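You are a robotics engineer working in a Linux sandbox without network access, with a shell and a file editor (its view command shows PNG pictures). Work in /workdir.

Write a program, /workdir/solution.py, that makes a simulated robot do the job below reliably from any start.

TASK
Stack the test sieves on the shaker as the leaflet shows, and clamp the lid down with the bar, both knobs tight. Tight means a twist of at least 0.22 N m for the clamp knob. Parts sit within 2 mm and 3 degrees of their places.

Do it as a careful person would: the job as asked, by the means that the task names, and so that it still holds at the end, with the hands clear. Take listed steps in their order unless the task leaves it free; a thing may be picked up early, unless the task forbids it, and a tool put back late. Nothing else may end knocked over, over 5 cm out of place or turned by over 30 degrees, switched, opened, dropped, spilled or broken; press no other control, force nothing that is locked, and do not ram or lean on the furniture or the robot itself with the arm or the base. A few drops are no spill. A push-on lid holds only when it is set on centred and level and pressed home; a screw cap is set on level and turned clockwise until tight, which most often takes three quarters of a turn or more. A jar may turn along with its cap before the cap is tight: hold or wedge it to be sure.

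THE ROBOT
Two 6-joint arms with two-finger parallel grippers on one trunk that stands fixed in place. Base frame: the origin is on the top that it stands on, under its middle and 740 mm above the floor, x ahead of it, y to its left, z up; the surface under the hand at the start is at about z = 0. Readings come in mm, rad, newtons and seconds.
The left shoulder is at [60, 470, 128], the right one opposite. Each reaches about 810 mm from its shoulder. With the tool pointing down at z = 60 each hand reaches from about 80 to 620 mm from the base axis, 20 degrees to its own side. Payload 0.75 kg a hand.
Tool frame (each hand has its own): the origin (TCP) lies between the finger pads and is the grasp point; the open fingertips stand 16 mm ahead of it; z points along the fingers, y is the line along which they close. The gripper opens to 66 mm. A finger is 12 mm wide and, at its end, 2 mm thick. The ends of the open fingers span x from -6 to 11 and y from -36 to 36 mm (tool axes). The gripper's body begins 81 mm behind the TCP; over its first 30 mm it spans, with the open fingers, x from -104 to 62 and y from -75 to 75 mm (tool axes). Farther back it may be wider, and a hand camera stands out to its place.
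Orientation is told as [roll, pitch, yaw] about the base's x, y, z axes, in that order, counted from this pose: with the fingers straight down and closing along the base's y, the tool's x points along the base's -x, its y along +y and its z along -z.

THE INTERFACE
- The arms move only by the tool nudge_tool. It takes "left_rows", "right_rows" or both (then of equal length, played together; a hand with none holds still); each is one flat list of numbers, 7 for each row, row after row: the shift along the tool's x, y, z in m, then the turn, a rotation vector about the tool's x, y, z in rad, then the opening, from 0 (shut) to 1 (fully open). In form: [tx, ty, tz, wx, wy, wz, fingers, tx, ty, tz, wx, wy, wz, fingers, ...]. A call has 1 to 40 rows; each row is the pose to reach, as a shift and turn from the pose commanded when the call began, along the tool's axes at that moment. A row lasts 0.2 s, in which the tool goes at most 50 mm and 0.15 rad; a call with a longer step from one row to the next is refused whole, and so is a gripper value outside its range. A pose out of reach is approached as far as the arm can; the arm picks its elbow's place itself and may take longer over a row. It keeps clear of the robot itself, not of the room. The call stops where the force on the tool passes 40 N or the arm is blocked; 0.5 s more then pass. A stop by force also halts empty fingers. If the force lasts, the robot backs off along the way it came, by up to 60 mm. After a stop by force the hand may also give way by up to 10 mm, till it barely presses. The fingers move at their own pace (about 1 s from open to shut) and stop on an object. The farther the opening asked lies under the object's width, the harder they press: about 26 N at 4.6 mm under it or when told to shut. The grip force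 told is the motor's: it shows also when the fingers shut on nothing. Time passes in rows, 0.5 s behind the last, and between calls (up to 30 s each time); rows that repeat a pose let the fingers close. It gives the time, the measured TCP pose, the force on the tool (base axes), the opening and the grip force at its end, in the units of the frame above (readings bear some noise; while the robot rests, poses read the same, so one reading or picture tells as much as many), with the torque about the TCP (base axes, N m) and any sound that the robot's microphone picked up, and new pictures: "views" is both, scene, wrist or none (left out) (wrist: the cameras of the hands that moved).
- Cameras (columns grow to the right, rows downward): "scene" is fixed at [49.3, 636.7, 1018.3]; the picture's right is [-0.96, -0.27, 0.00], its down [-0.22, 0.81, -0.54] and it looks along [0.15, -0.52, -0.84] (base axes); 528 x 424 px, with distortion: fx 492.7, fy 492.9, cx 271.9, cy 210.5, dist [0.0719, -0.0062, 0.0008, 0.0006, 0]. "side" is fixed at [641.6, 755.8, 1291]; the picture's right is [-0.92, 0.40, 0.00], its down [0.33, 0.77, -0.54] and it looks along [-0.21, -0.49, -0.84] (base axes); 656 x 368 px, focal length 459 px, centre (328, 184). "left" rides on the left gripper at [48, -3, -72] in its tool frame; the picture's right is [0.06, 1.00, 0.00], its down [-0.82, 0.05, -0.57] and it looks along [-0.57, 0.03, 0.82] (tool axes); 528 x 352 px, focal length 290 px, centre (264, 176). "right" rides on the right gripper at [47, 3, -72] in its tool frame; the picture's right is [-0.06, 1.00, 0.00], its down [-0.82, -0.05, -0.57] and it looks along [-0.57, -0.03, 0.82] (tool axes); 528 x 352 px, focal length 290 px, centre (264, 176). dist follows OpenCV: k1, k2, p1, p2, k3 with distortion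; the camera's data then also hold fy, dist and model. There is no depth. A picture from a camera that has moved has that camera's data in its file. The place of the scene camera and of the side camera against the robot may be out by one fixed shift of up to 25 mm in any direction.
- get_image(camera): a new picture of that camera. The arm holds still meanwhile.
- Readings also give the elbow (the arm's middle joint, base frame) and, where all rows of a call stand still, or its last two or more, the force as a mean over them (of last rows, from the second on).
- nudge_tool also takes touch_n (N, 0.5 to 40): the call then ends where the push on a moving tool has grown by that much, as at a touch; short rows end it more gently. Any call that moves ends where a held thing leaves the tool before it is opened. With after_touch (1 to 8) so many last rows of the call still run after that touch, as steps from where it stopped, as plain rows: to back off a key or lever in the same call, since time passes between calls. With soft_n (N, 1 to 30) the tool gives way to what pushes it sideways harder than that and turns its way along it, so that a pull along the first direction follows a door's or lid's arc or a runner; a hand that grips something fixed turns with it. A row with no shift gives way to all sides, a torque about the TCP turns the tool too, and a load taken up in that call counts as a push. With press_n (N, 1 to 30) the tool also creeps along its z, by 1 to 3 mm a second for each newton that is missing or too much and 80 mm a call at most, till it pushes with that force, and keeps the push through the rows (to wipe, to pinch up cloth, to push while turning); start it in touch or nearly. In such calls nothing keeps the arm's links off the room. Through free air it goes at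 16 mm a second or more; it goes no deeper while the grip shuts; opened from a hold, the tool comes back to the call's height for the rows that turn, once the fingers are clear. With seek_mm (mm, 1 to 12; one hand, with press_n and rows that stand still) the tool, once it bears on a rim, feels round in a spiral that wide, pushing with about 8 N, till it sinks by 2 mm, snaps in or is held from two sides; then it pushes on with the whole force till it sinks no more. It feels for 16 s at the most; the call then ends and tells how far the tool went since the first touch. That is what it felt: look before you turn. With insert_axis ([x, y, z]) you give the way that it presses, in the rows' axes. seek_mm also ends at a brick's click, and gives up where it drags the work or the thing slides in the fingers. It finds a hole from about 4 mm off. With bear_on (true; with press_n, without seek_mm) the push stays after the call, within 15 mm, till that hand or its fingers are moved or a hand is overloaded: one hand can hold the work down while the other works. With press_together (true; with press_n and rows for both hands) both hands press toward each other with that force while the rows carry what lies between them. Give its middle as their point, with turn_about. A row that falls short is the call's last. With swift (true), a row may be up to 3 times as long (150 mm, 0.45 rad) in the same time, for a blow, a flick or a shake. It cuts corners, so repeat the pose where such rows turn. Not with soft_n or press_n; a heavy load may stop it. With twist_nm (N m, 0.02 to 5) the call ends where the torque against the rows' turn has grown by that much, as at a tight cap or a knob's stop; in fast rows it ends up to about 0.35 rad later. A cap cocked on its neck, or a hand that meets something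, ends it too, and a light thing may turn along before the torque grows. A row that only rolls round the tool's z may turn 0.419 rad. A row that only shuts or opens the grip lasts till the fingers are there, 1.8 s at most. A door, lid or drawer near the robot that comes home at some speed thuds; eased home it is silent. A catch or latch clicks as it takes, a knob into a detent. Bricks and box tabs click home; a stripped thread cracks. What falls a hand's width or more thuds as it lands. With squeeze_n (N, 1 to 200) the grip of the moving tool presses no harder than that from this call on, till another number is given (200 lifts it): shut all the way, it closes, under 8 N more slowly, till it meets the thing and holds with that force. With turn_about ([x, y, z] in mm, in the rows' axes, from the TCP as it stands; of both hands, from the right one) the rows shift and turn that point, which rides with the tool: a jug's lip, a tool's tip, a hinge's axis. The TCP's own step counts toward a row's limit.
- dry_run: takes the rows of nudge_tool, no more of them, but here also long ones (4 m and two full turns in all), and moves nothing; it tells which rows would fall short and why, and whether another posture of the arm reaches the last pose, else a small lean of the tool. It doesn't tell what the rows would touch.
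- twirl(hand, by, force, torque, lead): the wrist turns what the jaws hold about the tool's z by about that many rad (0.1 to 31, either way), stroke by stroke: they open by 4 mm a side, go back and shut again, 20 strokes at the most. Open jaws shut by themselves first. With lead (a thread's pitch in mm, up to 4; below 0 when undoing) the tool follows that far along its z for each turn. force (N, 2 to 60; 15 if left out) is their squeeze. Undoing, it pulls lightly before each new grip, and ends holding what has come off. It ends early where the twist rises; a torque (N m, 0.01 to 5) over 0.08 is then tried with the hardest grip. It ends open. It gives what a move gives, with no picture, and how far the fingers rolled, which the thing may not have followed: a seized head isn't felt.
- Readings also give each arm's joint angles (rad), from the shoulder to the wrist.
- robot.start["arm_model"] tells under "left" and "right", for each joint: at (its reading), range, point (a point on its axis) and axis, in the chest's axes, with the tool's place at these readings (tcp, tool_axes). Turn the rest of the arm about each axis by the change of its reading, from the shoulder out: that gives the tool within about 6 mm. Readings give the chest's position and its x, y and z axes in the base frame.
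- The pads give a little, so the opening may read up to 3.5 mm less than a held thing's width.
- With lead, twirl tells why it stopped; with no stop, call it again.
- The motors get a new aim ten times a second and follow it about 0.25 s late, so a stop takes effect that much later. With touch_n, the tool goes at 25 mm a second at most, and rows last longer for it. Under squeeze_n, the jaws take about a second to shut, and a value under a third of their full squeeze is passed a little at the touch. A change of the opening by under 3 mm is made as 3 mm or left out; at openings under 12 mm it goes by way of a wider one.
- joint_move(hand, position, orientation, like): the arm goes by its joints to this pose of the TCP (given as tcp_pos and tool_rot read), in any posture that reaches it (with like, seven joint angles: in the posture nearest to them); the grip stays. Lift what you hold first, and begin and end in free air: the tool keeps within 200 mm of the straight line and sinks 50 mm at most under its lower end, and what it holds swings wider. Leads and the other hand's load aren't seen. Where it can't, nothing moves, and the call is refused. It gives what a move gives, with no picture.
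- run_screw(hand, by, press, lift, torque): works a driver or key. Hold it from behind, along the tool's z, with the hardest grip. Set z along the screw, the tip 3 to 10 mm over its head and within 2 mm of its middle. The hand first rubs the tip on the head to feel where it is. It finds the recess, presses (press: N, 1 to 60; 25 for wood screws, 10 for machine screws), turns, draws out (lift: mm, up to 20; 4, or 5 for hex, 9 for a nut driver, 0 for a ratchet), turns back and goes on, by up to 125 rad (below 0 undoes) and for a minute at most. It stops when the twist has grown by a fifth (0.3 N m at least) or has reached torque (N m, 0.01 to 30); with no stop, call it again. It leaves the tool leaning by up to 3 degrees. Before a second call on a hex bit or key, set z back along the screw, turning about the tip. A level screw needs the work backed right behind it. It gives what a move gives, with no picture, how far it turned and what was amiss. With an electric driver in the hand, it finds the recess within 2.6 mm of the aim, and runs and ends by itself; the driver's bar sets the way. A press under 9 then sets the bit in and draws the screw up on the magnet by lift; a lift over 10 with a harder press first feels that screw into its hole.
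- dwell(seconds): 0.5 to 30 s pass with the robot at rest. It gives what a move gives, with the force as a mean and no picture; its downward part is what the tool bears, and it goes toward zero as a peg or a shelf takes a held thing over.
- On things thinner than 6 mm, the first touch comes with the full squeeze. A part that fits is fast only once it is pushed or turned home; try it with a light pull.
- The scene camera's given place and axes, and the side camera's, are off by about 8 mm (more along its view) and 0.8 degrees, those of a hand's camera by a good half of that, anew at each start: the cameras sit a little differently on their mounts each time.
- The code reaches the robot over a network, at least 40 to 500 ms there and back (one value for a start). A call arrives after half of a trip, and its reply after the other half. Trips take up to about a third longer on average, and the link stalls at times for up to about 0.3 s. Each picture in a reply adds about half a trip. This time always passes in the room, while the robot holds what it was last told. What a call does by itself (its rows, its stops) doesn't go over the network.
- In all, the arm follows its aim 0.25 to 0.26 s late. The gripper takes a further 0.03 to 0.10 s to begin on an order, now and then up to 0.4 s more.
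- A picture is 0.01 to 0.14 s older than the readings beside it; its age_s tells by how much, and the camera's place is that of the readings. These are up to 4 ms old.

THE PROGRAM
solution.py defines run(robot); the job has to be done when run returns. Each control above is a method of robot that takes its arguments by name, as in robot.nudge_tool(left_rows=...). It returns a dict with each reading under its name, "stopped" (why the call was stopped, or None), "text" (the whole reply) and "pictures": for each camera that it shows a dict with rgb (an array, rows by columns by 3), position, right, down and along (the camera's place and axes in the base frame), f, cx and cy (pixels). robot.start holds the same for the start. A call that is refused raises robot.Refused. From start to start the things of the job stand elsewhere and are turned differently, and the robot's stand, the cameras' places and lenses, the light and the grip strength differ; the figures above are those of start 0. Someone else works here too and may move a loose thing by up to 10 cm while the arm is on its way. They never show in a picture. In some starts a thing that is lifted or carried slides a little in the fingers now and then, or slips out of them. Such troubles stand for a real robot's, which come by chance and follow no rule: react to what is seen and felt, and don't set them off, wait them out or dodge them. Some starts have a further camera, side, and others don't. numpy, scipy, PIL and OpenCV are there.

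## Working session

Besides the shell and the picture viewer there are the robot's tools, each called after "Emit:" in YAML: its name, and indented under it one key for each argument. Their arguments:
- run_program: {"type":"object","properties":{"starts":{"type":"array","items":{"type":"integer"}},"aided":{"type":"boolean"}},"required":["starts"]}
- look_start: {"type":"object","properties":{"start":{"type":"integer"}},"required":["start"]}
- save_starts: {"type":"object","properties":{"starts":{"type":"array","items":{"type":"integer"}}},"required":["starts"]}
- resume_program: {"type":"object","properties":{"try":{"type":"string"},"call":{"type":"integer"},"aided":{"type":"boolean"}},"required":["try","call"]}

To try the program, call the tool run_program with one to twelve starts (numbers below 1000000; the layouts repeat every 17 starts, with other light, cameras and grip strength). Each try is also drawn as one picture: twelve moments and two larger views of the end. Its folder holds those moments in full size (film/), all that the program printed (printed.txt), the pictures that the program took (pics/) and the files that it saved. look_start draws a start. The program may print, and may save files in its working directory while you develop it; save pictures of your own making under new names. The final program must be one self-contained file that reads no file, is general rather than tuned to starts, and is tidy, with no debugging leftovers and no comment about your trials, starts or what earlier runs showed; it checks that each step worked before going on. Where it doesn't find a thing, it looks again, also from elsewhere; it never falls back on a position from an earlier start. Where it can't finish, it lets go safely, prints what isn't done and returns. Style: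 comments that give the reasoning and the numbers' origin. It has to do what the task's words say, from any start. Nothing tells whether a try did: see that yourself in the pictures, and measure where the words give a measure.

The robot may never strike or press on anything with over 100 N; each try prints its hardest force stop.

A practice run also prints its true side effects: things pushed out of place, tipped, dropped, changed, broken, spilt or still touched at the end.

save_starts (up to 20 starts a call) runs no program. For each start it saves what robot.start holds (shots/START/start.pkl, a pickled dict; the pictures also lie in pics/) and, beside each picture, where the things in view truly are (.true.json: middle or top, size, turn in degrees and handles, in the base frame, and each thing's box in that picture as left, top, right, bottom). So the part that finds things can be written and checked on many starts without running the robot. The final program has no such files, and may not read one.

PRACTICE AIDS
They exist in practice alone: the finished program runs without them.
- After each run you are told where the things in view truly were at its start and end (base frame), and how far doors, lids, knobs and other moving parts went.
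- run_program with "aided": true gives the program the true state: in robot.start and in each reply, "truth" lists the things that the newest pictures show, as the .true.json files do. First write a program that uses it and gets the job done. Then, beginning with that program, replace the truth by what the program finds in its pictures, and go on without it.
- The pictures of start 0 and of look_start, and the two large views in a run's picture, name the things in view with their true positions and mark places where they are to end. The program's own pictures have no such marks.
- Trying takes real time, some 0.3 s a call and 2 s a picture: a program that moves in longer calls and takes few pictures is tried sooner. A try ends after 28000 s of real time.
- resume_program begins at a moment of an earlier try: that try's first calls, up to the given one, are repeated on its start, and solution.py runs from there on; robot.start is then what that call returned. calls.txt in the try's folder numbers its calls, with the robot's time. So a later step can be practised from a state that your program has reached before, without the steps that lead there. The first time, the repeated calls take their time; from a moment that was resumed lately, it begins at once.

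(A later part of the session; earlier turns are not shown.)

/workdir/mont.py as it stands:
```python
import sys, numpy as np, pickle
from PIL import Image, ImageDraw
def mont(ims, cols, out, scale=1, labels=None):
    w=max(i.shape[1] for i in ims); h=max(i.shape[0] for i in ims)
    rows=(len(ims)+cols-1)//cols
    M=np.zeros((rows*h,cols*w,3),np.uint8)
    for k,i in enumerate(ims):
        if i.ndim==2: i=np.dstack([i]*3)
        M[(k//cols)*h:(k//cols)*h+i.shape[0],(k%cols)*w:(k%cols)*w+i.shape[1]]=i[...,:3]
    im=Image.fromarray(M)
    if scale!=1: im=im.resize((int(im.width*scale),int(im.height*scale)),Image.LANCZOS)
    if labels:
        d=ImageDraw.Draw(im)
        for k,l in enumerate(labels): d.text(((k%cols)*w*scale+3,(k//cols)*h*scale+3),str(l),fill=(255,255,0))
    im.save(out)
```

```bash
cd /workdir; cat src/g_cell.py; grep -n "not where" -B14 runs/021_start4/say.txt | head -70 | cut -c1-200
```

```text
# ---------------------------------------------------------------- getting about and finding things

HOME = np.array([0.0, -0.335, 1.585, 0.0, 1.9, 0.0])  # straight ahead of its shoulder, the TCP 326 mm up
SHAKER_SOLIDS = [Prism((0, 0), PLATE_Z, half=BODY_HALF), Prism((0, 0), RING_TOP, RING_OUTER),
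                 Prism((0, 0), 8.0, half=(14, 138))]  # the last: the tabs that it is screwed down by
POSTS = [Prism((0, y), STUD_TOP, POST_RADIUS) for y in (-POST_Y, POST_Y)]
UNKNOWN_BENCH = layer(Tent.top + 3)  # before the survey, the tallest thing, the leaflet, may be anywhere


def combinations(*values):
    return [grid.ravel() for grid in np.meshgrid(*values)]


def poses_facing(arm, target, distances, rolls=(0,)):
    """Hand poses from all round whose camera sees the target just over the fingertips."""
    yaw, pitch, roll, distance = combinations(np.radians(np.arange(-180, 180, 15)), np.radians(np.arange(-40, 36, 15)),
                                              np.radians(rolls), distances)
    camera = arm.camera_in_hand()
    R = hand_axes(yaw, pitch, roll)
    return Pose(target - np.einsum("nij,nj->ni", R, camera.p + distance[:, None] * (camera.R @ unit(np.array([0, -0.2, 1])))), R)


def at_ease(arm, q):
    """Joint angles that leave room for corrections and keep the wrist away from its singular, straight posture."""
    return (arm.chain.slack(q) > 0.06) & (np.abs(np.nan_to_num(q[..., 3])) < 1.3) & (np.nan_to_num(q[..., 4]) > 0.35)


class Cell:
    """The two arms, and what is known about the bench."""

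    def __init__(self, robot):
        self.robot = robot
        self.arms = [Arm(robot, "left"), Arm(robot, "right")]
        self.dishes = [Pan("pan")] + [Sieve(name, *paint) for name, paint in SIEVE_PAINTS.items()]
        self.lid, self.bar, self.knobs = Lid("lid"), Bar("bar"), [Knob("knob"), Knob("knob")]
        self.parts = self.dishes + [self.lid, self.bar] + self.knobs
        self.map, self.furniture = BenchMap(), [UNKNOWN_BENCH]

    @property
    def stack_top(self):
        return max([part.pose.p[2] + part.height for part in self.dishes + [self.lid] if part.placed], default=0.0)

    def other(self, arm):
        return self.arms[arm is self.arms[0]]

    def solids(self, arm, but=()):
        """Everything that this arm has to keep clear of while the other one is parked."""
        mast, hand = arm.base().p, self.other(arm).pose_at(HOME).p
        solids = [Prism(mast, 1e3, 20), Prism(mast, 70, 48), Prism(hand, 1e3, 110, low=hand[2] - 20)]
        for each in self.arms:
            solids += [Prism(each.shoulder, 22, 105), Prism(each.shoulder, 160, 65)]
        return solids + SHAKER_SOLIDS + POSTS + self.furniture + [
            solid for part in self.parts if part.pose and part not in but for solid in part.solids()]

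    def travel(self, arm, q, pace=ROW_MM):
        """Take the arm to these joint angles round whatever is in the way."""
        load = None
        if arm.held:
            load = arm.held.balls()
            load[:, :3] = arm.hold(load[:, :3])
        # Parts get moved about by others, so all of the bench counts as covered with them.
        solids = [solid for solid in self.solids(arm) if solid.top > Dish.height + 3] + [layer(Dish.height)]
        way = next(filter(None, (find_route(arm, q, solids, load, margin) for margin in (18, 14, 10, 6))), None)
        if way is None:
            raise Setback("no free way for the %s arm" % arm.name)
        for corner in way:
            trouble = arm.swing(corner, pace)
            if trouble:
                raise Setback("the %s arm was held up: %s" % (arm.name, trouble))

    def park(self, arm):
        if np.abs(arm.q - HOME)[:5].max() > 0.1:
            self.travel(arm, np.r_[HOME[:5], np.clip(arm.q[5], -1.5, 1.5)])

    def take_turn(self, arm):
        """Only one arm is out over the bench at a time."""
        self.park(self.other(arm))

    # -- the shaker, and with it the arms' calibration

    def first_sight(self, arm):
        """Look across the middle of the bench, from one place after another, until the shaker shows."""
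        side = arm.chain.sign
        arm.calibration[BASE][:2] = (-330, 0)  # for now, the middle of what both arms reach
        for x, y, yaw, pitch in ((230, -170, 1.0, -0.17), (330, -220, 1.57, -0.1), (180, -260, 0.7, -0.1),
                                 (200, -100, 0.6, -0.2), (420, -200, 2.1, -0.1), (200, -60, 1.2, -0.3)):
            self.travel(arm, arm.chain.inverse(Pose([x, y * side, 325], hand_axes(yaw * side, pitch))))
            view = arm.look()
            fit = find_shaker(view, 320, np.radians(np.arange(-90, 90, 10)))
            if fit:
                arm.sightings.append(Sighting(view, fit))
                level = Pose(fit.pose.p * [1, 1, 0], turn(2, fit.pose.yaw()))
                arm.calibration[BASE] = (level.inverse() @ arm.base()).minus(Pose())
                recalibrate(arm)
                return
        raise Failure("the %s hand's camera doesn't find the shaker" % arm.name)

    def calibrate(self, arm, count):
        """Sight the shaker count more times, each from the posture most unlike those before."""
        poses = poses_facing(arm, 90 * UP, (190, 240, 290, 340), (-20, 0, 20))
        tried = [sighting.view.q for sighting in arm.sightings]
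        wanted = len(tried) + count
        for _ in range(2 * count + 2):
            q = arm.angles_for(poses)
            q = q[at_ease(arm, q)]
            q = q[arm_clearance(arm, q, self.solids(arm) + [layer(Dish.height)], arm.width) > (20 if UNKNOWN_BENCH in self.furniture else 40)]
            if len(arm.sightings) >= wanted or not len(q):
                break
            # The wrist's last joint has the widest range and says least about the rest.
            tried.append(q[np.linalg.norm((q[:, None] - tried) * [2, 2, 1.5, 1, 1.5, 0.5], axis=-1).min(1).argmax()])
            self.travel(arm, tried[-1])
            view = arm.look()
            fit = find_shaker(view, 80, (0, -0.1, 0.1))
            say(arm.name, len(q), tried[-1], fit and tw(fit.pose.minus(Pose())))  #DBG
            if fit:
                arm.sightings.append(Sighting(view, fit))
                recalibrate(arm)
        if len(arm.sightings) < wanted - 1:
            raise Failure("too few sightings of the shaker to calibrate the %s arm" % arm.name)
        recalibrate(arm, 3)
        say(arm.name, 'cal', np.degrees(arm.calibration[ZERO]), arm.calibration[6:9], np.degrees(arm.calibration[9:12]), arm.calibration[12:15], np.degrees(arm.calibration[15:]))  #DBG
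        note('cal', name=arm.name, c=arm.calibration.copy())  #DBG

    # -- the parts on the bench

    def work_area(self):
        """Spots on the bench, 25 mm apart, that lie ahead of the robot and in reach of an arm."""
        spots = flat_grid((0, 0), 800, 25, 0).reshape(-1, 3)
        x, y, _ = self.arms[0].base().inverse()(spots).T
        out = np.min([np.linalg.norm((spots - arm.shoulder)[:, :2], axis=1) for arm in self.arms], 0)
        return spots[(out > 150) & (out < 660) & (x > 20) & (x < 620) & (np.abs(y) < 660)]

    def sweep(self, arm, spots, weights):
        """Yield pictures from above, each from the posture that shows most of the spots' weight, and lower that."""
        waist, out, roll, pitch = combinations(np.arange(-0.5, 1.3, 0.2), (190, 290, 390, 470),
                                               np.radians(np.arange(-135, 181, 45)), np.radians([0, 17, 34]))
        way = arm.chain.sign * waist
        place = arm.chain.shoulder * [1, 1, 0] + np.c_[out * np.cos(way), out * np.sin(way), np.full(len(out), 330)]
        self.take_turn(arm)
        q = arm.chain.inverse(Pose(place, hand_axes(way + roll, pitch)))
        q = q[at_ease(arm, q)]
        q = q[arm_clearance(arm, q, self.solids(arm), FULL_OPENING) > 20]
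        view, shows = arm.sightings[0].view, []
        # A spot counts only with a sieve's breadth of free picture round it, and seen from above.
        roomy = cv2.erode(view.free, disc(45))
        for camera in arm.pose_at(q) @ arm.camera_in_hand():
            uv = np.clip(np.rint(view.pixels(spots, camera)).astype(int), 0, np.array(roomy.shape[::-1]) - 1)
            shows.append((roomy[uv[:, 1], uv[:, 0]] > 0) & (unit(camera.p - spots)[:, 2] > 0.75)
                         & ~behind_column(camera.p, spots, (0, 0), 90, max(self.stack_top, 60))
                         & ~behind_column(camera.p, spots, arm.shoulder[:2], 100, 400))
        shows = np.array(shows)
        while True:
            # Of postures that show about as much, take the nearest.
            best = (shows @ weights * (1 - 0.02 * np.abs(q - arm.q).max(1))).argmax()
            self.take_turn(arm)
            if arm.opening < FULL_OPENING:
                arm.grip(FULL_OPENING)
            self.travel(arm, q[best])
            weights[shows[best]] *= 0.1
            yield arm.look()

    def notice(self, view):
        """Bring what is known of the loose parts up to date with a picture.  Returns those that it shows."""
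        shown = []
        for part in self.parts:
            if part.placed or part is view.arm.held:
                continue
            if part.pose:
                fit = part.refit(view)
                if part.proven(view, fit):
                    # A glimpse of an edge of it says less than what is known already.
                    part.pose = fit.pose if fit.in_view > 0.5 else part.pose
                    shown.append(part)
                    continue
                if view.mean_at(view.tones.bare, part.pose(part.footprint())) > 0.75:
                    say('   gone', part.name)  #DBG
                    part.lose(part.pose.p)
                elif fit.in_view < 0.6:
                    continue
            others = [solid for solid in self.solids(view.arm, but=[part])
                      if not isinstance(solid, Patches) and solid is not UNKNOWN_BENCH]
            # A fallen part may lie on the shaker, on the stack or against another part, but not inside them.
            fits = [fit for fit in part.fits_in(view, {0, PLATE_Z, self.stack_top}) if part.proven(view, fit, new=True)
                    and gaps(fit.pose(np.array([[0, 0, 12]])), others) > (0 if part.askew else part.radius - 12)]
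            if fits:
                part.pose = max(fits, key=lambda fit: fit.share).pose
                say('   found', part.name, part.pose.p, part.pose.lean())  #DBG
                shown.append(part)
        self.map.add(view)
        self.map.explain([solid for part in shown for solid in part.solids()], 40)
        return shown

    def survey(self):
        """Calibrate both arms on the shaker, and find the parts and whatever else stands on the bench."""
        for arm in self.arms:
            arm.swing(HOME)
        for arm in self.arms:
            self.take_turn(arm)
            self.first_sight(arm)
            self.calibrate(arm, 5)
            spots = self.work_area()
            own_side = arm.base().inverse()(spots)[:, 1] * arm.chain.sign < 60
            views = list(islice(self.sweep(arm, spots, own_side.astype(float)), 6))
            # Seen from up there, most of any picture is bare bench.
            arm.bench_colour = np.median([np.median(view.image[view.free > 0], 0) for view in views], 0)
            for view in views:
                self.notice(view)
        for part in self.parts:
            if not part.pose:
                self.search(part)
        self.map.explain(SHAKER_SOLIDS, 50)
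        # Next to the robot there are only its own feet and the bench's edge.
        self.map.explained |= self.arms[0].base().inverse()(self.map.grid)[..., 0] < 180
        self.furniture = self.map.furniture()
        # Now that the tall things are known, the hands can come down to where they will work.
        for arm in self.arms[::-1]:
            self.take_turn(arm)
            self.calibrate(arm, 4)

    def search(self, part):
        """Look for a part, first round where it last was, then all over the bench with both arms in turn."""
        spots = self.work_area()
        weights = np.ones(len(spots))
        if part.last_seen is not None:
            weights += 300 * np.exp(-0.5 * (np.linalg.norm((spots - part.last_seen)[:, :2], axis=1) / 90) ** 2)
        middle = weights @ spots / weights.sum()
        for arm in 2 * sorted(self.arms, key=lambda arm: np.linalg.norm(arm.shoulder - middle)):
            for view in islice(self.sweep(arm, spots, weights), 4):
                self.notice(view)
                if part.pose:
                    return
        raise Failure("the %s is nowhere to be seen" % part.name)
328-[206]    over [-0.12 -0.23  9.84] down [-0.34 -0.28  0.67  0.07  0.06 -0.15]
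329-[209]   inspect blue sieve [-1.18 -0.98  0.44  0.27  1.21 -0.  ] share 0.95 scores 121.22 115.89
330-[209] checkpoint set the blue sieve on 209
331-[209] PLAN red sieve 21.35 21.35 right tilt 30 to [  0.   0. 122.]
332-[210]    route 18 [[25, -29, 173], [-78, 36, 211], [-136, 103, 94]]
333-[213]       red sieve [-174.7    96.67   -1.15] lean 0.07 share 0.95 iv 0.66 ag 0.0 br 1.0 
334-[213]       red sieve [-174.7    96.67   -1.14] lean 0.07 share 0.95 iv 0.66 ag 0.0 br 1.0 new
335-[213]       green sieve [-51.01 412.1    0.  ] lean 0.0 share 0.0 iv 0.0 ag 0.0 br 0.0 
336-[213]       orange sieve [ 71.91 212.65   0.  ] lean 0.0 share 0.0 iv 0.0 ag 0.0 br 0.0 
337-[213]       lid [  32.86 -374.7     0.  ] lean 0.0 share 0.0 iv 0.0 ag 0.0 br 0.0 
338-[213]       bar [ 235.96 -315.79    7.  ] lean 0.0 share 0.0 iv 0.0 ag 0.0 br 0.0 
339-[213]       knob [148.64  40.09   0.  ] lean 0.0 share 0.0 iv 0.0 ag 0.0 br 0.0 
340-[213]       knob [218.41 320.58   0.  ] lean 0.0 share 0.0 iv 0.0 ag 0.0 br 0.0 
341-[213]   pick red sieve None None
342:[213] SETBACK the red sieve is not where it was
--
400-[258]    route 18 [[-14, 413, 75], [-13, 380, 81], [-135, 100, 124], [-118, 30, 202], [-38, 6, 192]]
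401-[263]   hold SLID [44. 61.] w 1.9 [-0.89 -0.25  1.8   0.27  5.31  0.71] share 0.71
402-[270]    over [ 0.95 -0.99  5.56] down [ 0.35  0.41 -0.92  0.08 -0.18 -0.08]
403-[272]   inspect green sieve [-0.36  0.24 -0.19  0.24 -0.36 -0.  ] share 0.83 scores 90.36 90.6
404-[272] checkpoint set the green sieve on 272
405-[272] PLAN orange sieve 22.14 22.14 left tilt 30 to [  0.   0. 162.]
406-[273]    route 18 [[-38, 5, 176], [-87, 86, 216], [50, 242, 93]]
407-[276]       orange sieve [ 73.34 213.22  -1.63] lean 0.07 share 1.0 iv 0.66 ag 0.0 br 1.0 
408-[276]       orange sieve [ 73.34 213.21  -1.66] lean 0.07 share 1.0 iv 0.66 ag 0.0 br 1.0 new
409-[276]       lid [  32.86 -374.7     0.  ] lean 0.0 share 0.0 iv 0.0 ag 0.0 br 0.0 
410-[276]       bar [ 235.96 -315.79    7.  ] lean 0.0 share 0.0 iv 0.0 ag 0.0 br 0.0 
411-[276]       knob [148.64  40.09   0.  ] lean 0.0 share 0.0 iv 0.0 ag 0.0 br 0.0 
412-[276]       knob [218.41 320.58   0.  ] lean 0.0 share 0.0 iv 0.0 ag 0.0 br 0.0 
413-[276]   pick orange sieve None None
414:[276] SETBACK the orange sieve is not where it was
--
416-[279]    found orange sieve [ 73.36 214.67  -1.36] 0.14
417-[279]       lid [  32.86 -374.7     0.  ] lean 0.0 share 0.0 iv 0.0 ag 0.0 br 0.0 
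418-[279]       bar [ 235.96 -315.79    7.  ] lean 0.0 share 0.0 iv 0.0 ag 0.0 br 0.0 
419-[279]       knob [148.48  36.19  -0.74] lean 0.06 share 1.0 iv 1.0 ag 1.0 br 1.0 
420-[279]       knob [219.72 320.59  -0.35] lean 0.01 share 1.0 iv 0.75 ag 1.0 br 1.0 
421-[279] PLAN orange sieve 22.14 22.14 left tilt 30 to [  0.   0. 162.]
422-[282]       orange sieve [ 73.26 213.    -1.57] lean 0.07 share 1.0 iv 0.65 ag 0.0 br 1.0 
423-[282]       orange sieve [ 73.26 213.    -1.58] lean 0.07 share 1.0 iv 0.65 ag 0.0 br 1.0 new
424-[282]       orange sieve [ 56.17 145.69   0.36] lean 0.03 share 0.08 iv 0.56 ag 0.24 br 0.0 new
425-[282]       lid [  32.86 -374.7     0.  ] lean 0.0 share 0.0 iv 0.0 ag 0.0 br 0.0 
426-[282]       bar [ 235.96 -315.79    7.  ] lean 0.0 share 0.0 iv 0.0 ag 0.0 br 0.0 
427-[282]       knob [148.48  36.19   0.  ] lean 0.0 share 0.0 iv 0.0 ag 0.0 br 0.0 
428-[282]       knob [219.72 320.59   0.  ] lean 0.0 share 0.0 iv 0.0 ag 0.0 br 0.0 
429-[282]   pick orange sieve None None
430:[282] SETBACK the orange sieve is not where it was
--
432-[285]    found orange sieve [ 73.56 214.85  -1.3 ] 0.13
433-[285]       lid [  32.86 -374.7     0.  ] lean 0.0 share 0.0 iv 0.0 ag 0.0 br 0.0 
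434-[285]       bar [ 235.96 -315.79    7.  ] lean 0.0 share 0.0 iv 0.0 ag 0.0 br 0.0 
435-[285]       knob [148.51  35.02  -0.82] lean 0.06 share 1.0 iv 1.0 ag 1.0 br 1.0 
436-[285]       knob [219.91 319.98  -0.33] lean 0.01 share 1.0 iv 0.72 ag 1.0 br 1.0 
437-[285] PLAN orange sieve 22.14 22.14 left tilt 30 to [  0.   0. 162.]
438-[288]       orange sieve [ 73.17 213.27  -1.55] lean 0.05 share 1.0 iv 0.65 ag 0.0 br 1.0 
439-[288]       orange sieve [ 73.17 213.27  -1.56] lean 0.05 share 1.0 iv 0.65 ag 0.0 br 1.0 new
440-[288]       orange sieve [ 52.2  145.61  -0.29] lean 0.02 share 0.06 iv 0.58 ag 0.19 br 0.0 new
441-[288]       lid [  32.86 -374.7     0.  ] lean 0.0 share 0.0 iv 0.0 ag 0.0 br 0.0 
442-[288]       bar [ 235.96 -315.79    7.  ] lean 0.0 share 0.0 iv 0.0 ag 0.0 br 0.0 
443-[288]       knob [148.51  35.02   0.  ] lean 0.0 share 0.0 iv 0.0 ag 0.0 br 0.0 
444-[288]       knob [219.91 319.98   0.  ] lean 0.0 share 0.0 iv 0.0 ag 0.0 br 0.0 
445-[288]   pick orange sieve None None
446:[288] SETBACK the orange sieve is not where it was
--
448-[291]    found orange sieve [ 73.38 213.85  -1.64] 0.19
449-[291]       lid [  32.86 -374.7     0.  ] lean 0.0 share 0.0 iv 0.0 ag 0.0 br 0.0 
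450-[291]       bar [ 235.96 -315.79    7.  ] lean 0.0 share 0.0 iv 0.0 ag 0.0 br 0.0 
451-[291]       knob [148.57  35.22  -0.85] lean 0.07 share 1.0 iv 1.0 ag 1.0 br 1.0 
452-[291]       knob [220.13 320.08  -0.32] lean 0.01 share 1.0 iv 0.7 ag 1.0 br 1.0 
453-[291] PLAN orange sieve 22.14 22.14 left tilt 30 to [  0.   0. 162.]
```

```bash
cd /workdir; cat src/c_view.py
```

```text
# ---------------------------------------------------------------- pictures

# What an edge is known by: any step; a darker inside; the same, if that isn't just shaded bench; or the inside's paint.
ANY, DARK, BLACK, COLOUR = range(4)
BENCH_GREEN = np.array([135.0, 150.0, 132.0])  # the bench's colour where the shaker's plate looks grey
# Corners of one finger in tool axes, y counted from its pad outward; carved from pictures by the other hand.
FINGER_HULL = np.array([[x, y, z] for z, ends, thick in ((16, (-3.5, 8), (0, 2)), (-25, (-15, 17), (1.5, 17)),
                                                    (-50, (-25, 25), (4, 25))) for x in ends for y in thick])


def sample(image, uv):
    """Bilinear values of an image at pixel places (rows, columns, 2)."""
    uv = uv.astype(np.float32)
    return cv2.remap(image, uv[..., 0], uv[..., 1], cv2.INTER_LINEAR, borderMode=cv2.BORDER_REPLICATE)


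def disc(size):
    return cv2.getStructuringElement(cv2.MORPH_ELLIPSE, (size, size))


def ramp(value, zero, one):
    return np.clip((value - zero) / (one - zero), 0, 1)


class Tones:
    """How much (0 to 1) each pixel of a colour-balanced picture looks like bare bench, black, or bare metal and paper."""

    def __init__(self, image):
        self.chroma = self.chroma_of(image)
        self.saturation, value = np.abs(self.chroma), image.mean(2) / BENCH_GREEN.mean()
        self.dark = ramp(value, 0.62, 0.42) * ramp(self.saturation, 0.45, 0.3)
        # Grey lies 0.13 from the bench's faint green, which takes a little smoothing to tell from grain.
        off_green = np.abs(self.chroma_of(cv2.GaussianBlur(image, (0, 0), 1.0)) - self.chroma_of(BENCH_GREEN))
        self.bare = ramp(off_green, 0.1, 0.06) * ramp(value, 0.4, 0.55) * ramp(value, 1.45, 1.3)
        self.pale = (1 - self.bare) * ramp(value, 0.48, 0.68) * ramp(self.saturation, 0.35, 0.25)

    @staticmethod
    def chroma_of(rgb):
        """Hue as the angle and saturation as the size of a complex number; the 15 calms black pixels."""
        r, g, b = np.moveaxis(rgb, -1, 0)
        return (r - g + 0.577j * (r + g - 2 * b)) / ((r + g + b) / 3 + 15)

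    def hued(self, hue, saturation):
        """How much each pixel looks like paint of this hue (degrees) and saturation, even if blurred or shaded."""
        off = np.abs(np.angle(self.chroma * np.exp(-1j * np.radians(hue)), deg=True))
        # Strong paints keep their hue within 3 degrees; weak ones are pulled about by what they blur into.
        slack = 9 / saturation ** 1.5
        return (ramp(off, 1.3 * slack, 0.7 * slack) * ramp(self.saturation, 0.38 * saturation, 0.7 * saturation)).astype(np.float32)


class View:
    """A picture from a hand's camera, placed by that arm's present calibration."""

    def __init__(self, arm, picture):
        self.arm, self.q, self.width = arm, arm.q.copy(), arm.width
        self.image = cv2.GaussianBlur(np.asarray(picture["rgb"], np.float32), (0, 0), 0.7)
        self.f = picture["f"]
        self.centre = np.array([picture["cx"], picture["cy"]]) - 0.5  # pixel centres lie on whole numbers
        self.free, self.overheads = self.beside_fingers(), {}

    @property
    def camera(self):
        return self.arm.pose_at(self.q) @ self.arm.camera_in_hand()

    def pixels(self, points, camera=None):
        camera = camera or self.camera
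        local = (points - camera.p) @ camera.R
        return np.where(local[..., 2:] > 5, local[..., :2] / np.maximum(local[..., 2:], 5) * self.f + self.centre, -1e4)

    def rays(self, uv):
        return unit(np.concatenate([(uv - self.centre) / self.f, np.ones(uv.shape[:-1] + (1,))], -1) @ self.camera.R.T)

    def on_plane(self, uv, height):
        eye, rays = self.camera.p, self.rays(uv)
        return eye + rays * ((height - eye[2]) / np.minimum(rays[..., 2], -1e-3))[..., None]

    def beside_fingers(self):
        """1 where the picture shows the room and not the fingers."""
        free = np.ones(self.image.shape[:2], np.uint8)
        free[[0, 1, -2, -1]] = free[:, [0, 1, -2, -1]] = 0
        for side in (-1, 1):
            corners = self.pixels((FINGER_HULL + [0, self.width / 2, 0]) * [1, side, 1], self.arm.camera_in_hand())
            cv2.fillConvexPoly(free, cv2.convexHull(np.int32(corners[corners[:, 0] > -1e4])), 0)
        # Until the camera's seat is calibrated, the outline may be some 4 mm off.
        return cv2.erode(free, np.ones((9, 9) if len(self.arm.sightings) > 3 else (25, 25), np.uint8))

    @cached_property
    def tones(self):
        return Tones(self.image * (BENCH_GREEN / self.arm.bench_colour).astype(np.float32))

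    def overhead(self, level):
        if level not in self.overheads:
            self.overheads[level] = Overhead(self, level)
        return self.overheads[level]

    def sees(self, uv):
        at = np.clip(np.rint(uv).astype(int), 0, np.array(self.free.shape[::-1]) - 1)
        return self.free[at[..., 1], at[..., 0]] > 0

    def mean_at(self, tone, points):
        """The mean of a tone over those of the points that the picture shows; 0 if under a third."""
        uv = self.pixels(points)
        seen = self.sees(uv)
        return float(sample(tone, uv[None])[0, seen].mean()) if seen.mean() > 0.33 else 0.0

    def edges_near(self, uv, normals, cues, reach, likeness):
        """Along each normal, the offset (pixels) and strength of the best edge of the wanted sort."""
        offsets = np.arange(-reach - 2, reach + 2.01, 0.5)
        line = uv[:, None] + offsets[:, None] * normals[:, None]
        across = (normals[:, ::-1] * [-1, 1])[:, None]
        profile = sum(sample(self.image, line + k * across) for k in (-1, 0, 1)) / 3
        step = profile[:, 4:-2] - profile[:, 2:-4]
        strength = np.linalg.norm(step, axis=2)
        darker = (cues == DARK) | (cues == BLACK)
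        strength[darker] = step[darker].sum(2) / np.sqrt(3)
        if (cues == BLACK).any():
            strength[cues == BLACK] *= 1 - 0.95 * sample(self.tones.bare, line[cues == BLACK, :-6])
        if likeness is not None:
            like = sample(likeness, line)
            strength[cues == COLOUR] *= np.clip(1.5 * (like[:, :-6] - like[:, 6:]), 0, 1)[cues == COLOUR]
        offsets = offsets[3:-3]
        mid = strength[:, 1:-1]
        peaks = mid * (mid >= strength[:, :-2]) * (mid >= strength[:, 2:])
        # The root keeps a strong edge farther off from outbidding a fair one close by.
        best = (np.sqrt(np.maximum(peaks, 0)) * np.exp(-0.5 * (offsets[1:-1] / reach) ** 2)).argmax(1)
        rows = np.arange(len(uv))
        a, b, c = (strength[rows, best + k] for k in range(3))
        return offsets[best + 1] + np.clip(0.25 * (a - c) / np.minimum(a - 2 * b + c, -1e-6), -0.25, 0.25), peaks[rows, best]


class Edges:
    """Points on a thing's edges in its own frame: place, direction, the way out of the thing, and cue."""

    def __init__(self, *runs):
        runs = [run for run in runs if len(run[0])]
        self.points, self.along, self.out = (
            np.vstack([np.broadcast_to(np.asarray(run[k], float), run[0].shape) for run in runs]) for k in range(3))
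        self.cues = np.concatenate([np.full(len(run[0]), run[3]) for run in runs])
        self.first_run = len(runs[0][0])


class Fit:
    """A shape's pose as found in a picture, and how well the picture bears it out."""

    def __init__(self, pose, information, matched, visible, total, score):
        self.pose, self.information, self.matched, self.score = pose, information, matched, score
        self.share, self.in_view = matched / max(visible, 1), visible / total


def best_of(fits):
    return max(fits, key=lambda fit: fit.score)


def fit_shape(view, shape, guess, spread, reaches=(6, 4, 3, 2), likeness=None, start=None):
    """Move a shape from its guessed pose until its edges lie on the picture's.

    shape(eye) gives the Edges seen from a place in the shape's frame; spread is the guess's
    uncertainty (3 shifts, 3 turns, or a covariance); each pass looks for edges within the next of reaches (pixels).
    """
    camera, pose = view.camera, start or guess
    prior = np.linalg.inv(np.diag(np.square(spread)) if np.ndim(spread) == 1 else spread)
    for reach in reaches:
        edges = shape(pose.inverse()(camera.p[None])[0])
        points = pose(edges.points)
        uv = view.pixels(points, camera)
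        normals = unit(view.pixels(points + 0.1 * edges.along @ pose.R.T, camera) - uv)[:, ::-1] * [1, -1]
        outward = view.pixels(points + 0.1 * edges.out @ pose.R.T, camera) - uv
        normals *= np.where((normals * outward).sum(1) < 0, -1, 1)[:, None]
        seen = view.sees(uv)
        if seen.sum() < 8:
            return Fit(guess, np.zeros((6, 6)), 0, 0, 1, 0.0)
        uv, normals, own = uv[seen], normals[seen], edges.points[seen]
        offset, strength = view.edges_near(uv, normals, edges.cues[seen], reach, likeness)
        found = uv + offset[:, None] * normals
        trust = np.clip((strength - 2.5) / 6, 0, 1)  # steps under 2.5 grey levels are the camera's grain
        for _ in range(4):
            points = pose(own)
            local = (points - camera.p) @ camera.R
            miss = ((local[:, :2] / local[:, 2:] * view.f + view.centre - found) * normals).sum(1)
            slope = np.c_[normals, -(normals * local[:, :2]).sum(1) / local[:, 2]] * view.f / local[:, 2:] @ camera.R.T
            jacobian = np.c_[slope, np.cross(points - pose.p, slope)]
            # Cauchy weights.  Neighbouring points err alike, so each counts as 1 px, not its true 0.3.
            weight = trust / (1 + (miss / (0.25 * reach)) ** 2)
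            information = jacobian.T @ (jacobian * weight[:, None])
            pose = pose.moved(-np.linalg.solve(information + prior,
                                               jacobian.T @ (weight * miss) + prior @ pose.minus(guess)))
    score = (trust * np.exp(-0.5 * (miss / 0.6) ** 2)).sum()
    return Fit(pose, information, int(((np.abs(miss) < 1) & (trust > 0.3)).sum()), len(miss), len(seen), score)


def circle(radius, height, count=72, centre=(0, 0)):
    """Points, tangents and outward directions round a level circle."""
    angle = np.linspace(0, 2 * np.pi, count, endpoint=False) + 0.02
    out = np.c_[np.cos(angle), np.sin(angle), np.zeros(count)]
    return out * radius + [*centre, height], np.cross(UP, out), out


def drum_outline(eye, radius, low, high, cue, count=72, centre=(0, 0)):
    """The outline of an upright drum: its foot where the wall faces the eye, its top elsewhere."""
    points, along, out = circle(radius, high, count, centre)
    points[out @ (eye - [*centre, 0]) > radius, 2] = low
    return points, along, out, cue


def bore_outline(eye, radius, low, high, cue, count=72):
    """The outline of the floor seen down an upright bore."""
    points, along, out = circle(radius, high, count)
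    points[out @ eye < radius, 2] = low
    # Keep what is seen through both ends of the bore.
    keep = np.ones(count, bool)
    for height in (low, high):
        through = eye + (points - eye) * ((height - eye[2]) / (points[:, 2] - eye[2]))[:, None]
        keep &= np.hypot(through[:, 0], through[:, 1]) < radius + 0.05
    return points[keep], along[keep], -out[keep], cue
```

```bash
cd /workdir; cat src/b_arm.py; cat dev/lib.py; cat dev/ov.py
```

```text
# ---------------------------------------------------------------- the arms

FULL_OPENING = 66.0
JOINTS = [0, 1, 3, 4, 5, 6]  # the third of the seven told angles is always 0
WAIST_LIMIT, ELBOW_LIMIT = 1.33, 2.58  # beyond these the controller holds the arm off the robot's body
# Half of each joint's dead band, measured by stepping it to and fro (degrees).
DEAD_BAND = np.radians([0.14, 0.9, 0.35, 0.08, 0.12, 0.08])
DROOP = np.radians([0, -0.6, 0, 0, 0, 0])  # the shoulder hangs this far under its aim
ROW_MM, ROW_RAD = 30.0, 0.11  # top pace: leaves room under a row's limits for the dead-band jumps

# An arm's calibration: joint zeros (6), the hand camera's error (6), the base's pose in the
# shaker's frame (6), and the give of shoulder, elbow and wrist per metre of overhang (3).
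ZERO, MOUNT, BASE, GIVE = slice(0, 6), slice(6, 12), slice(12, 18), slice(18, 21)
# Spread of each before any picture, after the robot's description.  The waist's zero is the
# same thing as a turn of the base, and the base's x, y and yaw are wholly open.
CALIBRATION_SPREAD = np.array([1e-4, 0.015, 0.015, 0.08, 0.03, 0.08, 4, 4, 4, 0.007, 0.007, 0.007,
                               300, 300, 1.5, 0.003, 0.003, 0.5, 0.01, 0.01, 0.01])


class Chain:
    """Nominal kinematics of one arm, sized from robot.start["arm_model"]."""

    def __init__(self, start, name):
        model = start["arm_model"][name]
        points, axes = np.array(model["point"]), np.array(model["axis"])
        self.sign = np.sign(axes[0, 2])  # the left arm's waist and roll joints count the other way
        self.shoulder = points[1] + start["chest position"]
        self.upper = np.linalg.norm(points[3] - points[1])
        self.fore = np.linalg.norm(points[5] - points[3])
        self.hand = np.linalg.norm(model["tcp"] - points[5])
        reach = points[3] - points[1]
        waist = self.sign * model["at"][0]
        # The upper arm is cranked: at a reading of 0 it already leans forward by this much.
        self.crank = np.arctan2(reach[0] * np.cos(waist) + reach[1] * np.sin(waist), reach[2]) - model["at"][1]
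        self.low, self.high = np.array(model["range"])[JOINTS].T
        self.high[[0, 2]] = WAIST_LIMIT, ELBOW_LIMIT

    def links(self, q):
        """Elbow, wrist and tool pose for joint angles (..., 6)."""
        s = self.sign
        R = turn(2, s * q[..., 0]) @ turn(1, q[..., 1] + self.crank)
        elbow = self.shoulder + self.upper * R[..., 2]
        R = R @ turn(1, q[..., 2] - self.crank)
        wrist = elbow + self.fore * R[..., 2]
        R = R @ turn(2, s * q[..., 3]) @ turn(1, q[..., 4])
        return elbow, wrist, Pose(wrist + self.hand * R[..., 2], R @ turn(2, s * q[..., 5]))

    def forward(self, q):
        return self.links(q)[2]

    def inverse(self, pose):
        """Elbow-up joint angles for a pose or an array of them; NaN where it is too far."""
        s = self.sign
        w = pose.p - self.hand * pose.R[..., 2] - self.shoulder
        waist, out = np.arctan2(w[..., 1], w[..., 0]), np.hypot(w[..., 0], w[..., 1])
        cos = (out ** 2 + w[..., 2] ** 2 - self.upper ** 2 - self.fore ** 2) / (2 * self.upper * self.fore)
        bend = np.arccos(np.where(np.abs(cos) < 1, cos, np.nan))
        lean = np.arctan2(out, w[..., 2]) - np.arctan2(self.fore * np.sin(bend), self.upper + self.fore * np.cos(bend))
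        m = np.swapaxes(turn(2, waist) @ turn(1, lean + bend), -1, -2) @ pose.R
        return np.stack([s * waist, lean - self.crank, bend + self.crank, s * np.arctan2(m[..., 1, 2], m[..., 0, 2]),
                         np.arccos(np.clip(m[..., 2, 2], -1, 1)), s * np.arctan2(m[..., 2, 1], -m[..., 2, 0])], -1)

    def jacobian(self, q):
        return self.forward(q + 1e-5 * np.eye(6)).minus(self.forward(q)).T / 1e-5

    def slack(self, q):
        """How far (rad) the nearest joint is from its end, a straight elbow counting as one."""
        ends = np.minimum(q - self.low, self.high - q).min(-1)
        return np.nan_to_num(np.minimum(ends, (q[..., 2] - self.crank) / 3), nan=-1.0)


class Arm:
    """One arm: where it truly is, given its calibration, and how to get it somewhere exactly.

    Joint angles q are always the motors'; poses are true ones, in the shaker's frame.
    """

    def __init__(self, robot, name):
        self.robot, self.name = robot, name
        self.chain = Chain(robot.start, name)
        self.calibration = np.zeros(21)
        self.sightings = []  # pictures of the shaker that the calibration rests on
        self.bench_colour = BENCH_GREEN  # as this hand's camera shows it
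        self.read(robot.start)
        self.mount = self.told_pose(robot.start).inverse() @ told_camera(robot.start["pictures"][name])
        self.opening = FULL_OPENING
        self.aim = self.q.copy()  # the joint angles that stand commanded
        self.droop = DROOP.copy()  # aim minus reading, friction apart
        self.band = DEAD_BAND.copy()
        self.held, self.hold = None, None  # the Part in the fingers, and its pose in the tool's frame

    # -- where it is

    def told_pose(self, reply):
        return Pose(reply[self.name + "_tcp_pos"], hand_axes(*reply[self.name + "_tool_rot"][::-1]))

    def read(self, reply):
        """Take the joint angles from a reply; the told TCP pose has noise of its own and halves theirs."""
        q = np.array(reply[self.name + "_joint angles"])[JOINTS]
        weight = np.array([5.0] * 3 + [1300.0] * 3)  # 0.2 mm and 0.75 mrad of noise
        system = np.vstack([self.chain.jacobian(q) * weight[:, None], 1400 * np.eye(6)])
        gap = self.told_pose(reply).minus(self.chain.forward(q)) * weight
        self.q = q + np.linalg.lstsq(system, np.r_[gap, np.zeros(6)], rcond=None)[0]
        self.width = reply[self.name + "_width"]
        self.reply = reply

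    def joint_error(self, q, calibration):
        """True minus read joint angles."""
        pitch = np.cumsum(q[..., [1, 2, 4]], -1) + [self.chain.crank, 0, 0]
        overhang = np.cumsum((np.sin(pitch) * [0.3, 0.3, 0.12])[..., ::-1], -1)[..., ::-1]
        error = np.zeros(q.shape) + calibration[ZERO]
        error[..., [1, 2, 4]] += calibration[GIVE] * overhang
        return error

    def base(self, calibration=None):
        return Pose().moved((self.calibration if calibration is None else calibration)[BASE])

    def pose_at(self, q, calibration=None):
        calibration = self.calibration if calibration is None else calibration
        return self.base(calibration) @ self.chain.forward(q + self.joint_error(q, calibration))

    def camera_in_hand(self, calibration=None):
        return self.mount.moved((self.calibration if calibration is None else calibration)[MOUNT])

    def angles_for(self, pose):
        true = self.chain.inverse(self.base().inverse() @ pose)
        return true - self.joint_error(true - self.calibration[ZERO], self.calibration)

    @property
    def pose(self):
        return self.pose_at(self.q)

    @property
    def shoulder(self):
        return self.base()(self.chain.shoulder[None])[0]

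    # -- moving

    def send(self, aims, **options):
        """Command the joint aims one after the other.  Returns why they were cut short, or None."""
        aims = np.vstack([self.aim, aims])
        poses = self.chain.forward(aims)
        steps = poses[1:].minus(poses[:-1])
        # A row may go 50 mm and 0.15 rad: split what is longer.
        pieces = 1 + np.maximum(np.linalg.norm(steps[:, :3], axis=1) / 42, np.linalg.norm(steps[:, 3:], axis=1) / 0.135)
        aims = np.vstack([np.linspace(a, b, int(n) + 1)[1:] for a, b, n in zip(aims, aims[1:], pieces)])
        while len(aims):
            poses = self.chain.forward(self.aim).inverse() @ self.chain.forward(aims)
            turns = Rotation.from_matrix(poses.R)
            # A call's turns must stay under half a circle, or they would run the other way round.
            count = min(40, int(np.argmax(np.r_[turns.magnitude() > 2.8, True])))
            rows = np.c_[poses.p / 1000, turns.as_rotvec(), np.full(len(aims), self.opening / FULL_OPENING)]
            try:
                reply = self.robot.nudge_tool(**{self.name + "_rows": rows[:count].ravel().tolist()}, **options)
            except self.robot.Refused as refusal:
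                return "refused: %s" % refusal
            self.read(reply)
            self.aim, aims = aims[count - 1], aims[count:]
            trouble = reply["stopped"] or next((reply[key] for key in reply if "out of reach" in key), None)
            if trouble:  # after a stop, the controller aims at about where the arm is
                self.aim, self.droop = self.q.copy(), DROOP.copy()
            if self.held and not self.opening and ("left the tool" in str(trouble) or not self.grips(self.held)):
                part, self.held = self.held, None
                part.lose((self.pose @ self.hold).p, askew=True)
                raise Setback("the %s slipped out of the fingers" % part.name)
            if trouble:
                return trouble
        return None

    def grips(self, part):
        """Whether the shut fingers stand as far apart as the part is thick, give or take what the pads yield."""
        return max(0.7, part.thickness - 6) < self.width < part.thickness + 4

    def follow(self, path, rest=2, learn=True, **options):
        """Run through the joint angles of path, each joint aimed one dead band ahead of its motion.

        With learn, the way is through free air, so that what is missed at its end is droop or friction.
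        """
        aims, last, way = [], self.q, np.zeros(6)
        for q in path:
            way = np.clip(way + (q - last) / np.radians(0.2), -1, 1)
            aims.append(q + self.droop + way * self.band)
            last = q
        # Left aimed ahead, a joint would creep on for seconds; aimed at the middle of its band, it stands.
        trouble = self.send(np.array(aims + [aims[-1]] * rest + [last + self.droop]), **options)
        if learn and not trouble:
            miss = np.clip(last - self.q, -0.02, 0.02)
            self.droop = np.clip(self.droop + 0.4 * miss, DROOP - 0.04, DROOP + 0.04)
            self.band = np.clip(self.band + 0.15 * miss * way * (np.abs(way) == 1), 0.5 * DEAD_BAND, 1.6 * DEAD_BAND)
        return trouble

    def eased(self, angles_along, pace):
        """Joint angles, one set a row, along a curve over 0..1: gentle at both ends, at most pace mm a row."""
        poses = self.chain.forward(angles_along(np.linspace(0, 1, 13)))
        steps = poses[1:].minus(poses[:-1])
        rows = 12 * max(np.linalg.norm(steps[:, :3], axis=1).max() / pace,
                        np.linalg.norm(steps[:, 3:], axis=1).max() / ROW_RAD)
        speed = np.ones(int(np.ceil(rows)) + 2)
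        speed[0] = speed[-1] = 0.35
        speed[1] = speed[-2] = 0.7
        return angles_along(np.cumsum(speed) / speed.sum())

    def swing(self, q, pace=ROW_MM):
        """Go to the joint angles q, all joints in step."""
        first = self.q
        return self.follow(self.eased(lambda t: first + t[:, None] * (q - first), pace))

    def slide(self, pose, pace=10.0, **options):
        """Go to the pose in a straight line."""
        first = self.pose
        twist = pose.minus(first)

        def along(t):
            q = self.angles_for(Pose(first.p + t[:, None] * twist[:3], from_rotvec(t[:, None] * twist[3:]) @ first.R))
            # A stretched arm may start just outside what the model reaches: go by the joints there.
            return np.where(np.isnan(q), self.q + t[:, None] * (self.angles_for(pose) - self.q), q)

        if self.chain.slack(self.angles_for(pose)) <= 0:
            return "out of reach"
        return self.follow(self.eased(along, pace), **options)

    def settle(self, pose, within=0.5, tries=6, pace=10.0):
        """Slide to the pose and correct until it is met.  True if it is.

        Height gets three times the tolerance: it is the coarsest axis, and contact ends a descent anyway.
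        """
        for _ in range(tries):
            if self.slide(pose, pace):
                return False
            miss = self.pose.minus(pose)
            if max(np.hypot(*miss[:2]), abs(miss[2]) / 3, 50 * np.linalg.norm(miss[3:])) < within:
                return True
        return False

    def grip(self, opening, **options):
        """Set the fingers' opening (mm); a row that does only that lasts until they are there."""
        self.opening = opening
        return self.send(np.array([self.aim] * 3), **options)

    def look(self):
        return View(self, self.robot.get_image(camera=self.name)["pictures"][self.name])


def told_camera(picture):
    axes = np.array([picture["right"], picture["down"], picture["along"]]).T
    return Pose(picture["position"], Rotation.from_matrix(axes).as_matrix())

import sys,glob,pickle,time,json,os; sys.path.insert(0,'/workdir')
from mont import mont
for _f in sorted(glob.glob('/workdir/src/*.py')): exec(compile(open(_f).read(),_f,'exec'))
np.set_printoptions(precision=2,suppress=True,linewidth=220)
def say(*a): pass
def note(*a,**k): pass
def tw(t): return np.r_[t[:3], np.degrees(t[3:])]
def load(run):
    f=sorted(glob.glob(f'/workdir/runs/{run}*/log.pkl'))[0] if not os.path.exists(f'/workdir/runs/{run}/log.pkl') else f'/workdir/runs/{run}/log.pkl'
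    L,N=pickle.load(open(f,'rb'))
    for n,k,o in L:
        for c,p in (o.get('pictures') or {}).items(): p['rgb']=cv2.imdecode(p['rgb'],cv2.IMREAD_UNCHANGED)
    return L,N
class Rb:
    def __init__(s,start): s.start=start
NAMES=['pan','purple','yellow','blue','red','green','orange','lid','bar','knob','knob']
def dataset(run):
    """cell with final calibrations, all views, truth in shaker frame (approx)"""
    L,N=load(run); c=Cell(Rb(L[0][2])); views=[]; truth={}
    for a in c.arms:
        a.calibration=[k['c'] for t,i,k in N if t=='cal' and k['name']==a.name][-1]; a.sightings=[0]*5
    for i,(n,k,o) in enumerate(L):
        if 'left_tcp_pos' in o:
            for a in c.arms: a.read(o)
        for a in c.arms:
            if i and a.name in o.get('pictures',{}):
                v=View(a,o['pictures'][a.name]); v.rgb=o['pictures'][a.name]['rgb']; v.i=i; v.survey=any(t=='survey' and j==i for t,j,_ in N); views.append(v)
        T=o.get('truth') or []
        if len(T)>=len(truth.get('all',[])): truth['all']=T
        for t in T:
            if t['name'] in('leaflet','bar rest'): truth[t['name']]=t
    mid=-(c.arms[0].base().inverse().p+c.arms[1].base().inverse().p)/2
    truth['shift']=mid*[1,1,0]
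    return c,views,truth
RUNS=sorted([os.path.basename(p) for p in glob.glob('/workdir/runs/01[12]_*')],key=lambda s:int(s.split('start')[1]))
VERBOSE=False
import zlib, io
class _U(pickle.Unpickler):
    def persistent_load(s, p): return None if p in ('robot','none') else globals()[p]
def restore(path): return _U(io.BytesIO(zlib.decompress(open(path,'rb').read()))).load()
def part_named(n):
    return Pan(n) if n=='pan' else Lid(n) if n=='lid' else Bar(n) if n=='bar' else Knob(n) if n=='knob' else Sieve(n.split()[0],*SIEVE_PAINTS[n.split()[0]])
def overlay(L,i,k,S=1.25,draw=True):
    pic=L[i][2]['pictures'][k['arm']]; im=cv2.resize(pic['rgb'],None,fx=S,fy=S,interpolation=cv2.INTER_CUBIC)
    if draw and k.get('pose'):
        P=Pose(*k['pose']); C=Pose(*k['cam']); e=part_named(k['part']).edges(P.inverse()(C.p[None])[0])
        l=(P(e.points)-C.p)@C.R; uv=(l[:,:2]/l[:,2:]*pic['f']+[pic['cx'],pic['cy']])*S-0.5
        for u,d in zip(uv,l[:,2]):
            if d>5 and np.abs(u).max()<3000: cv2.circle(im,(int(u[0]*16),int(u[1]*16)),16,(255,0,0),-1,cv2.LINE_AA,4)
    cv2.putText(im,str(i),(5,20),0,0.7,(255,255,0),2)
    return im
def grid_save(ims,cols=2,path='tmp/a.png'):
    from PIL import Image
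    ims=list(ims)
    while len(ims)%cols: ims.append(ims[0]*0)
    Image.fromarray(np.vstack([np.hstack(ims[i:i+cols]) for i in range(0,len(ims),cols)])).save(path)
def replay(run):
    """cell from the run's first checkpoint, and a function giving the View of call i"""
    L,N=load(run); d=sorted(glob.glob(f'/workdir/runs/{run}*'))[0]
    c=restore(sorted(glob.glob(d+'/ckpt_*.z'),key=lambda s:int(s.split('_')[-1][:-2]))[0])
    def view(i):
        name=list(L[i][2]['pictures'])[0]; a=c.arms[name=='right']; j=i
        while 'left_tcp_pos' not in L[j][2]: j-=1
        a.read(L[j][2]); v=View(a,L[i][2]['pictures'][name]); v.rgb=L[i][2]['pictures'][name]['rgb']; v.truth=L[i][2].get('truth'); v.i=i; return v
    return c,L,N,view
def draw(v,pts,box=None,S=2,gamma=0.75):
    x0,y0,w,h=box or (0,0,528,352)
    im=cv2.resize(np.uint8(255*(v.rgb[y0:y0+h,x0:x0+w]/255.)**gamma),None,fx=S,fy=S,interpolation=cv2.INTER_CUBIC)
    for u in v.pixels(pts):
        if abs(u).max()<2000: cv2.circle(im,tuple(int(x) for x in ((u-[x0,y0]+.5)*S-.5)*16),14,(255,0,0),-1,16,4)
    cv2.putText(im,str(v.i),(5,20),0,0.7,(255,255,0),2)
    return im
exec(open('dev/lib.py').read())
# ov.py run scale cols i j k ...   (overlay of noted fits; plain picture if none)
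L,N=load(sys.argv[1]); S=float(sys.argv[2]); F={i:k for t,i,k in N if t=='fit'}
idx=[int(a) for a in sys.argv[4:]] or list(F)
grid_save([overlay(L,i,F.get(i) or dict(arm=[c for c in L[i][2]['pictures']][0]),S) for i in idx],int(sys.argv[3]))
```

```bash
cd /workdir; python dev/ov.py 021_start4 1 2 213 276; ls runs/021_start4; grep -n "not where" -B14 runs/021_start9/say.txt | grep -E "red sieve|not where" | head -8 | cut -c1-200
```

```text
calls.txt
ckpt_106.z
ckpt_131.z
ckpt_156.z
ckpt_209.z
ckpt_246.z
ckpt_272.z
ckpt_330.z
ckpt_79.z
film
film.png
log.pkl
pics
printed.txt
say.txt
solution.py
207-[114]       red sieve [ -38.49 -361.38    0.  ] lean 0.0 share 0.0 iv 0.0 ag 0.0 br 0.0 
215:[114] SETBACK the purple sieve is not where it was
322-[189] PLAN red sieve 12.94 12.94 right tilt 30 to [  0.   0. 122.]
324-[195]       red sieve [ -38.22 -357.6     0.73] lean 0.02 share 1.0 iv 0.66 ag 0.0 br 1.0 
325-[195]       red sieve [ -38.22 -357.6     0.74] lean 0.02 share 1.0 iv 0.66 ag 0.0 br 1.0 new
326-[195]       red sieve [ -86.73 -419.15    0.03] lean 0.0 share 0.11 iv 0.33 ag 0.15 br 0.0 new
333-[195]   pick red sieve None None
334:[195] SETBACK the red sieve is not where it was
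```

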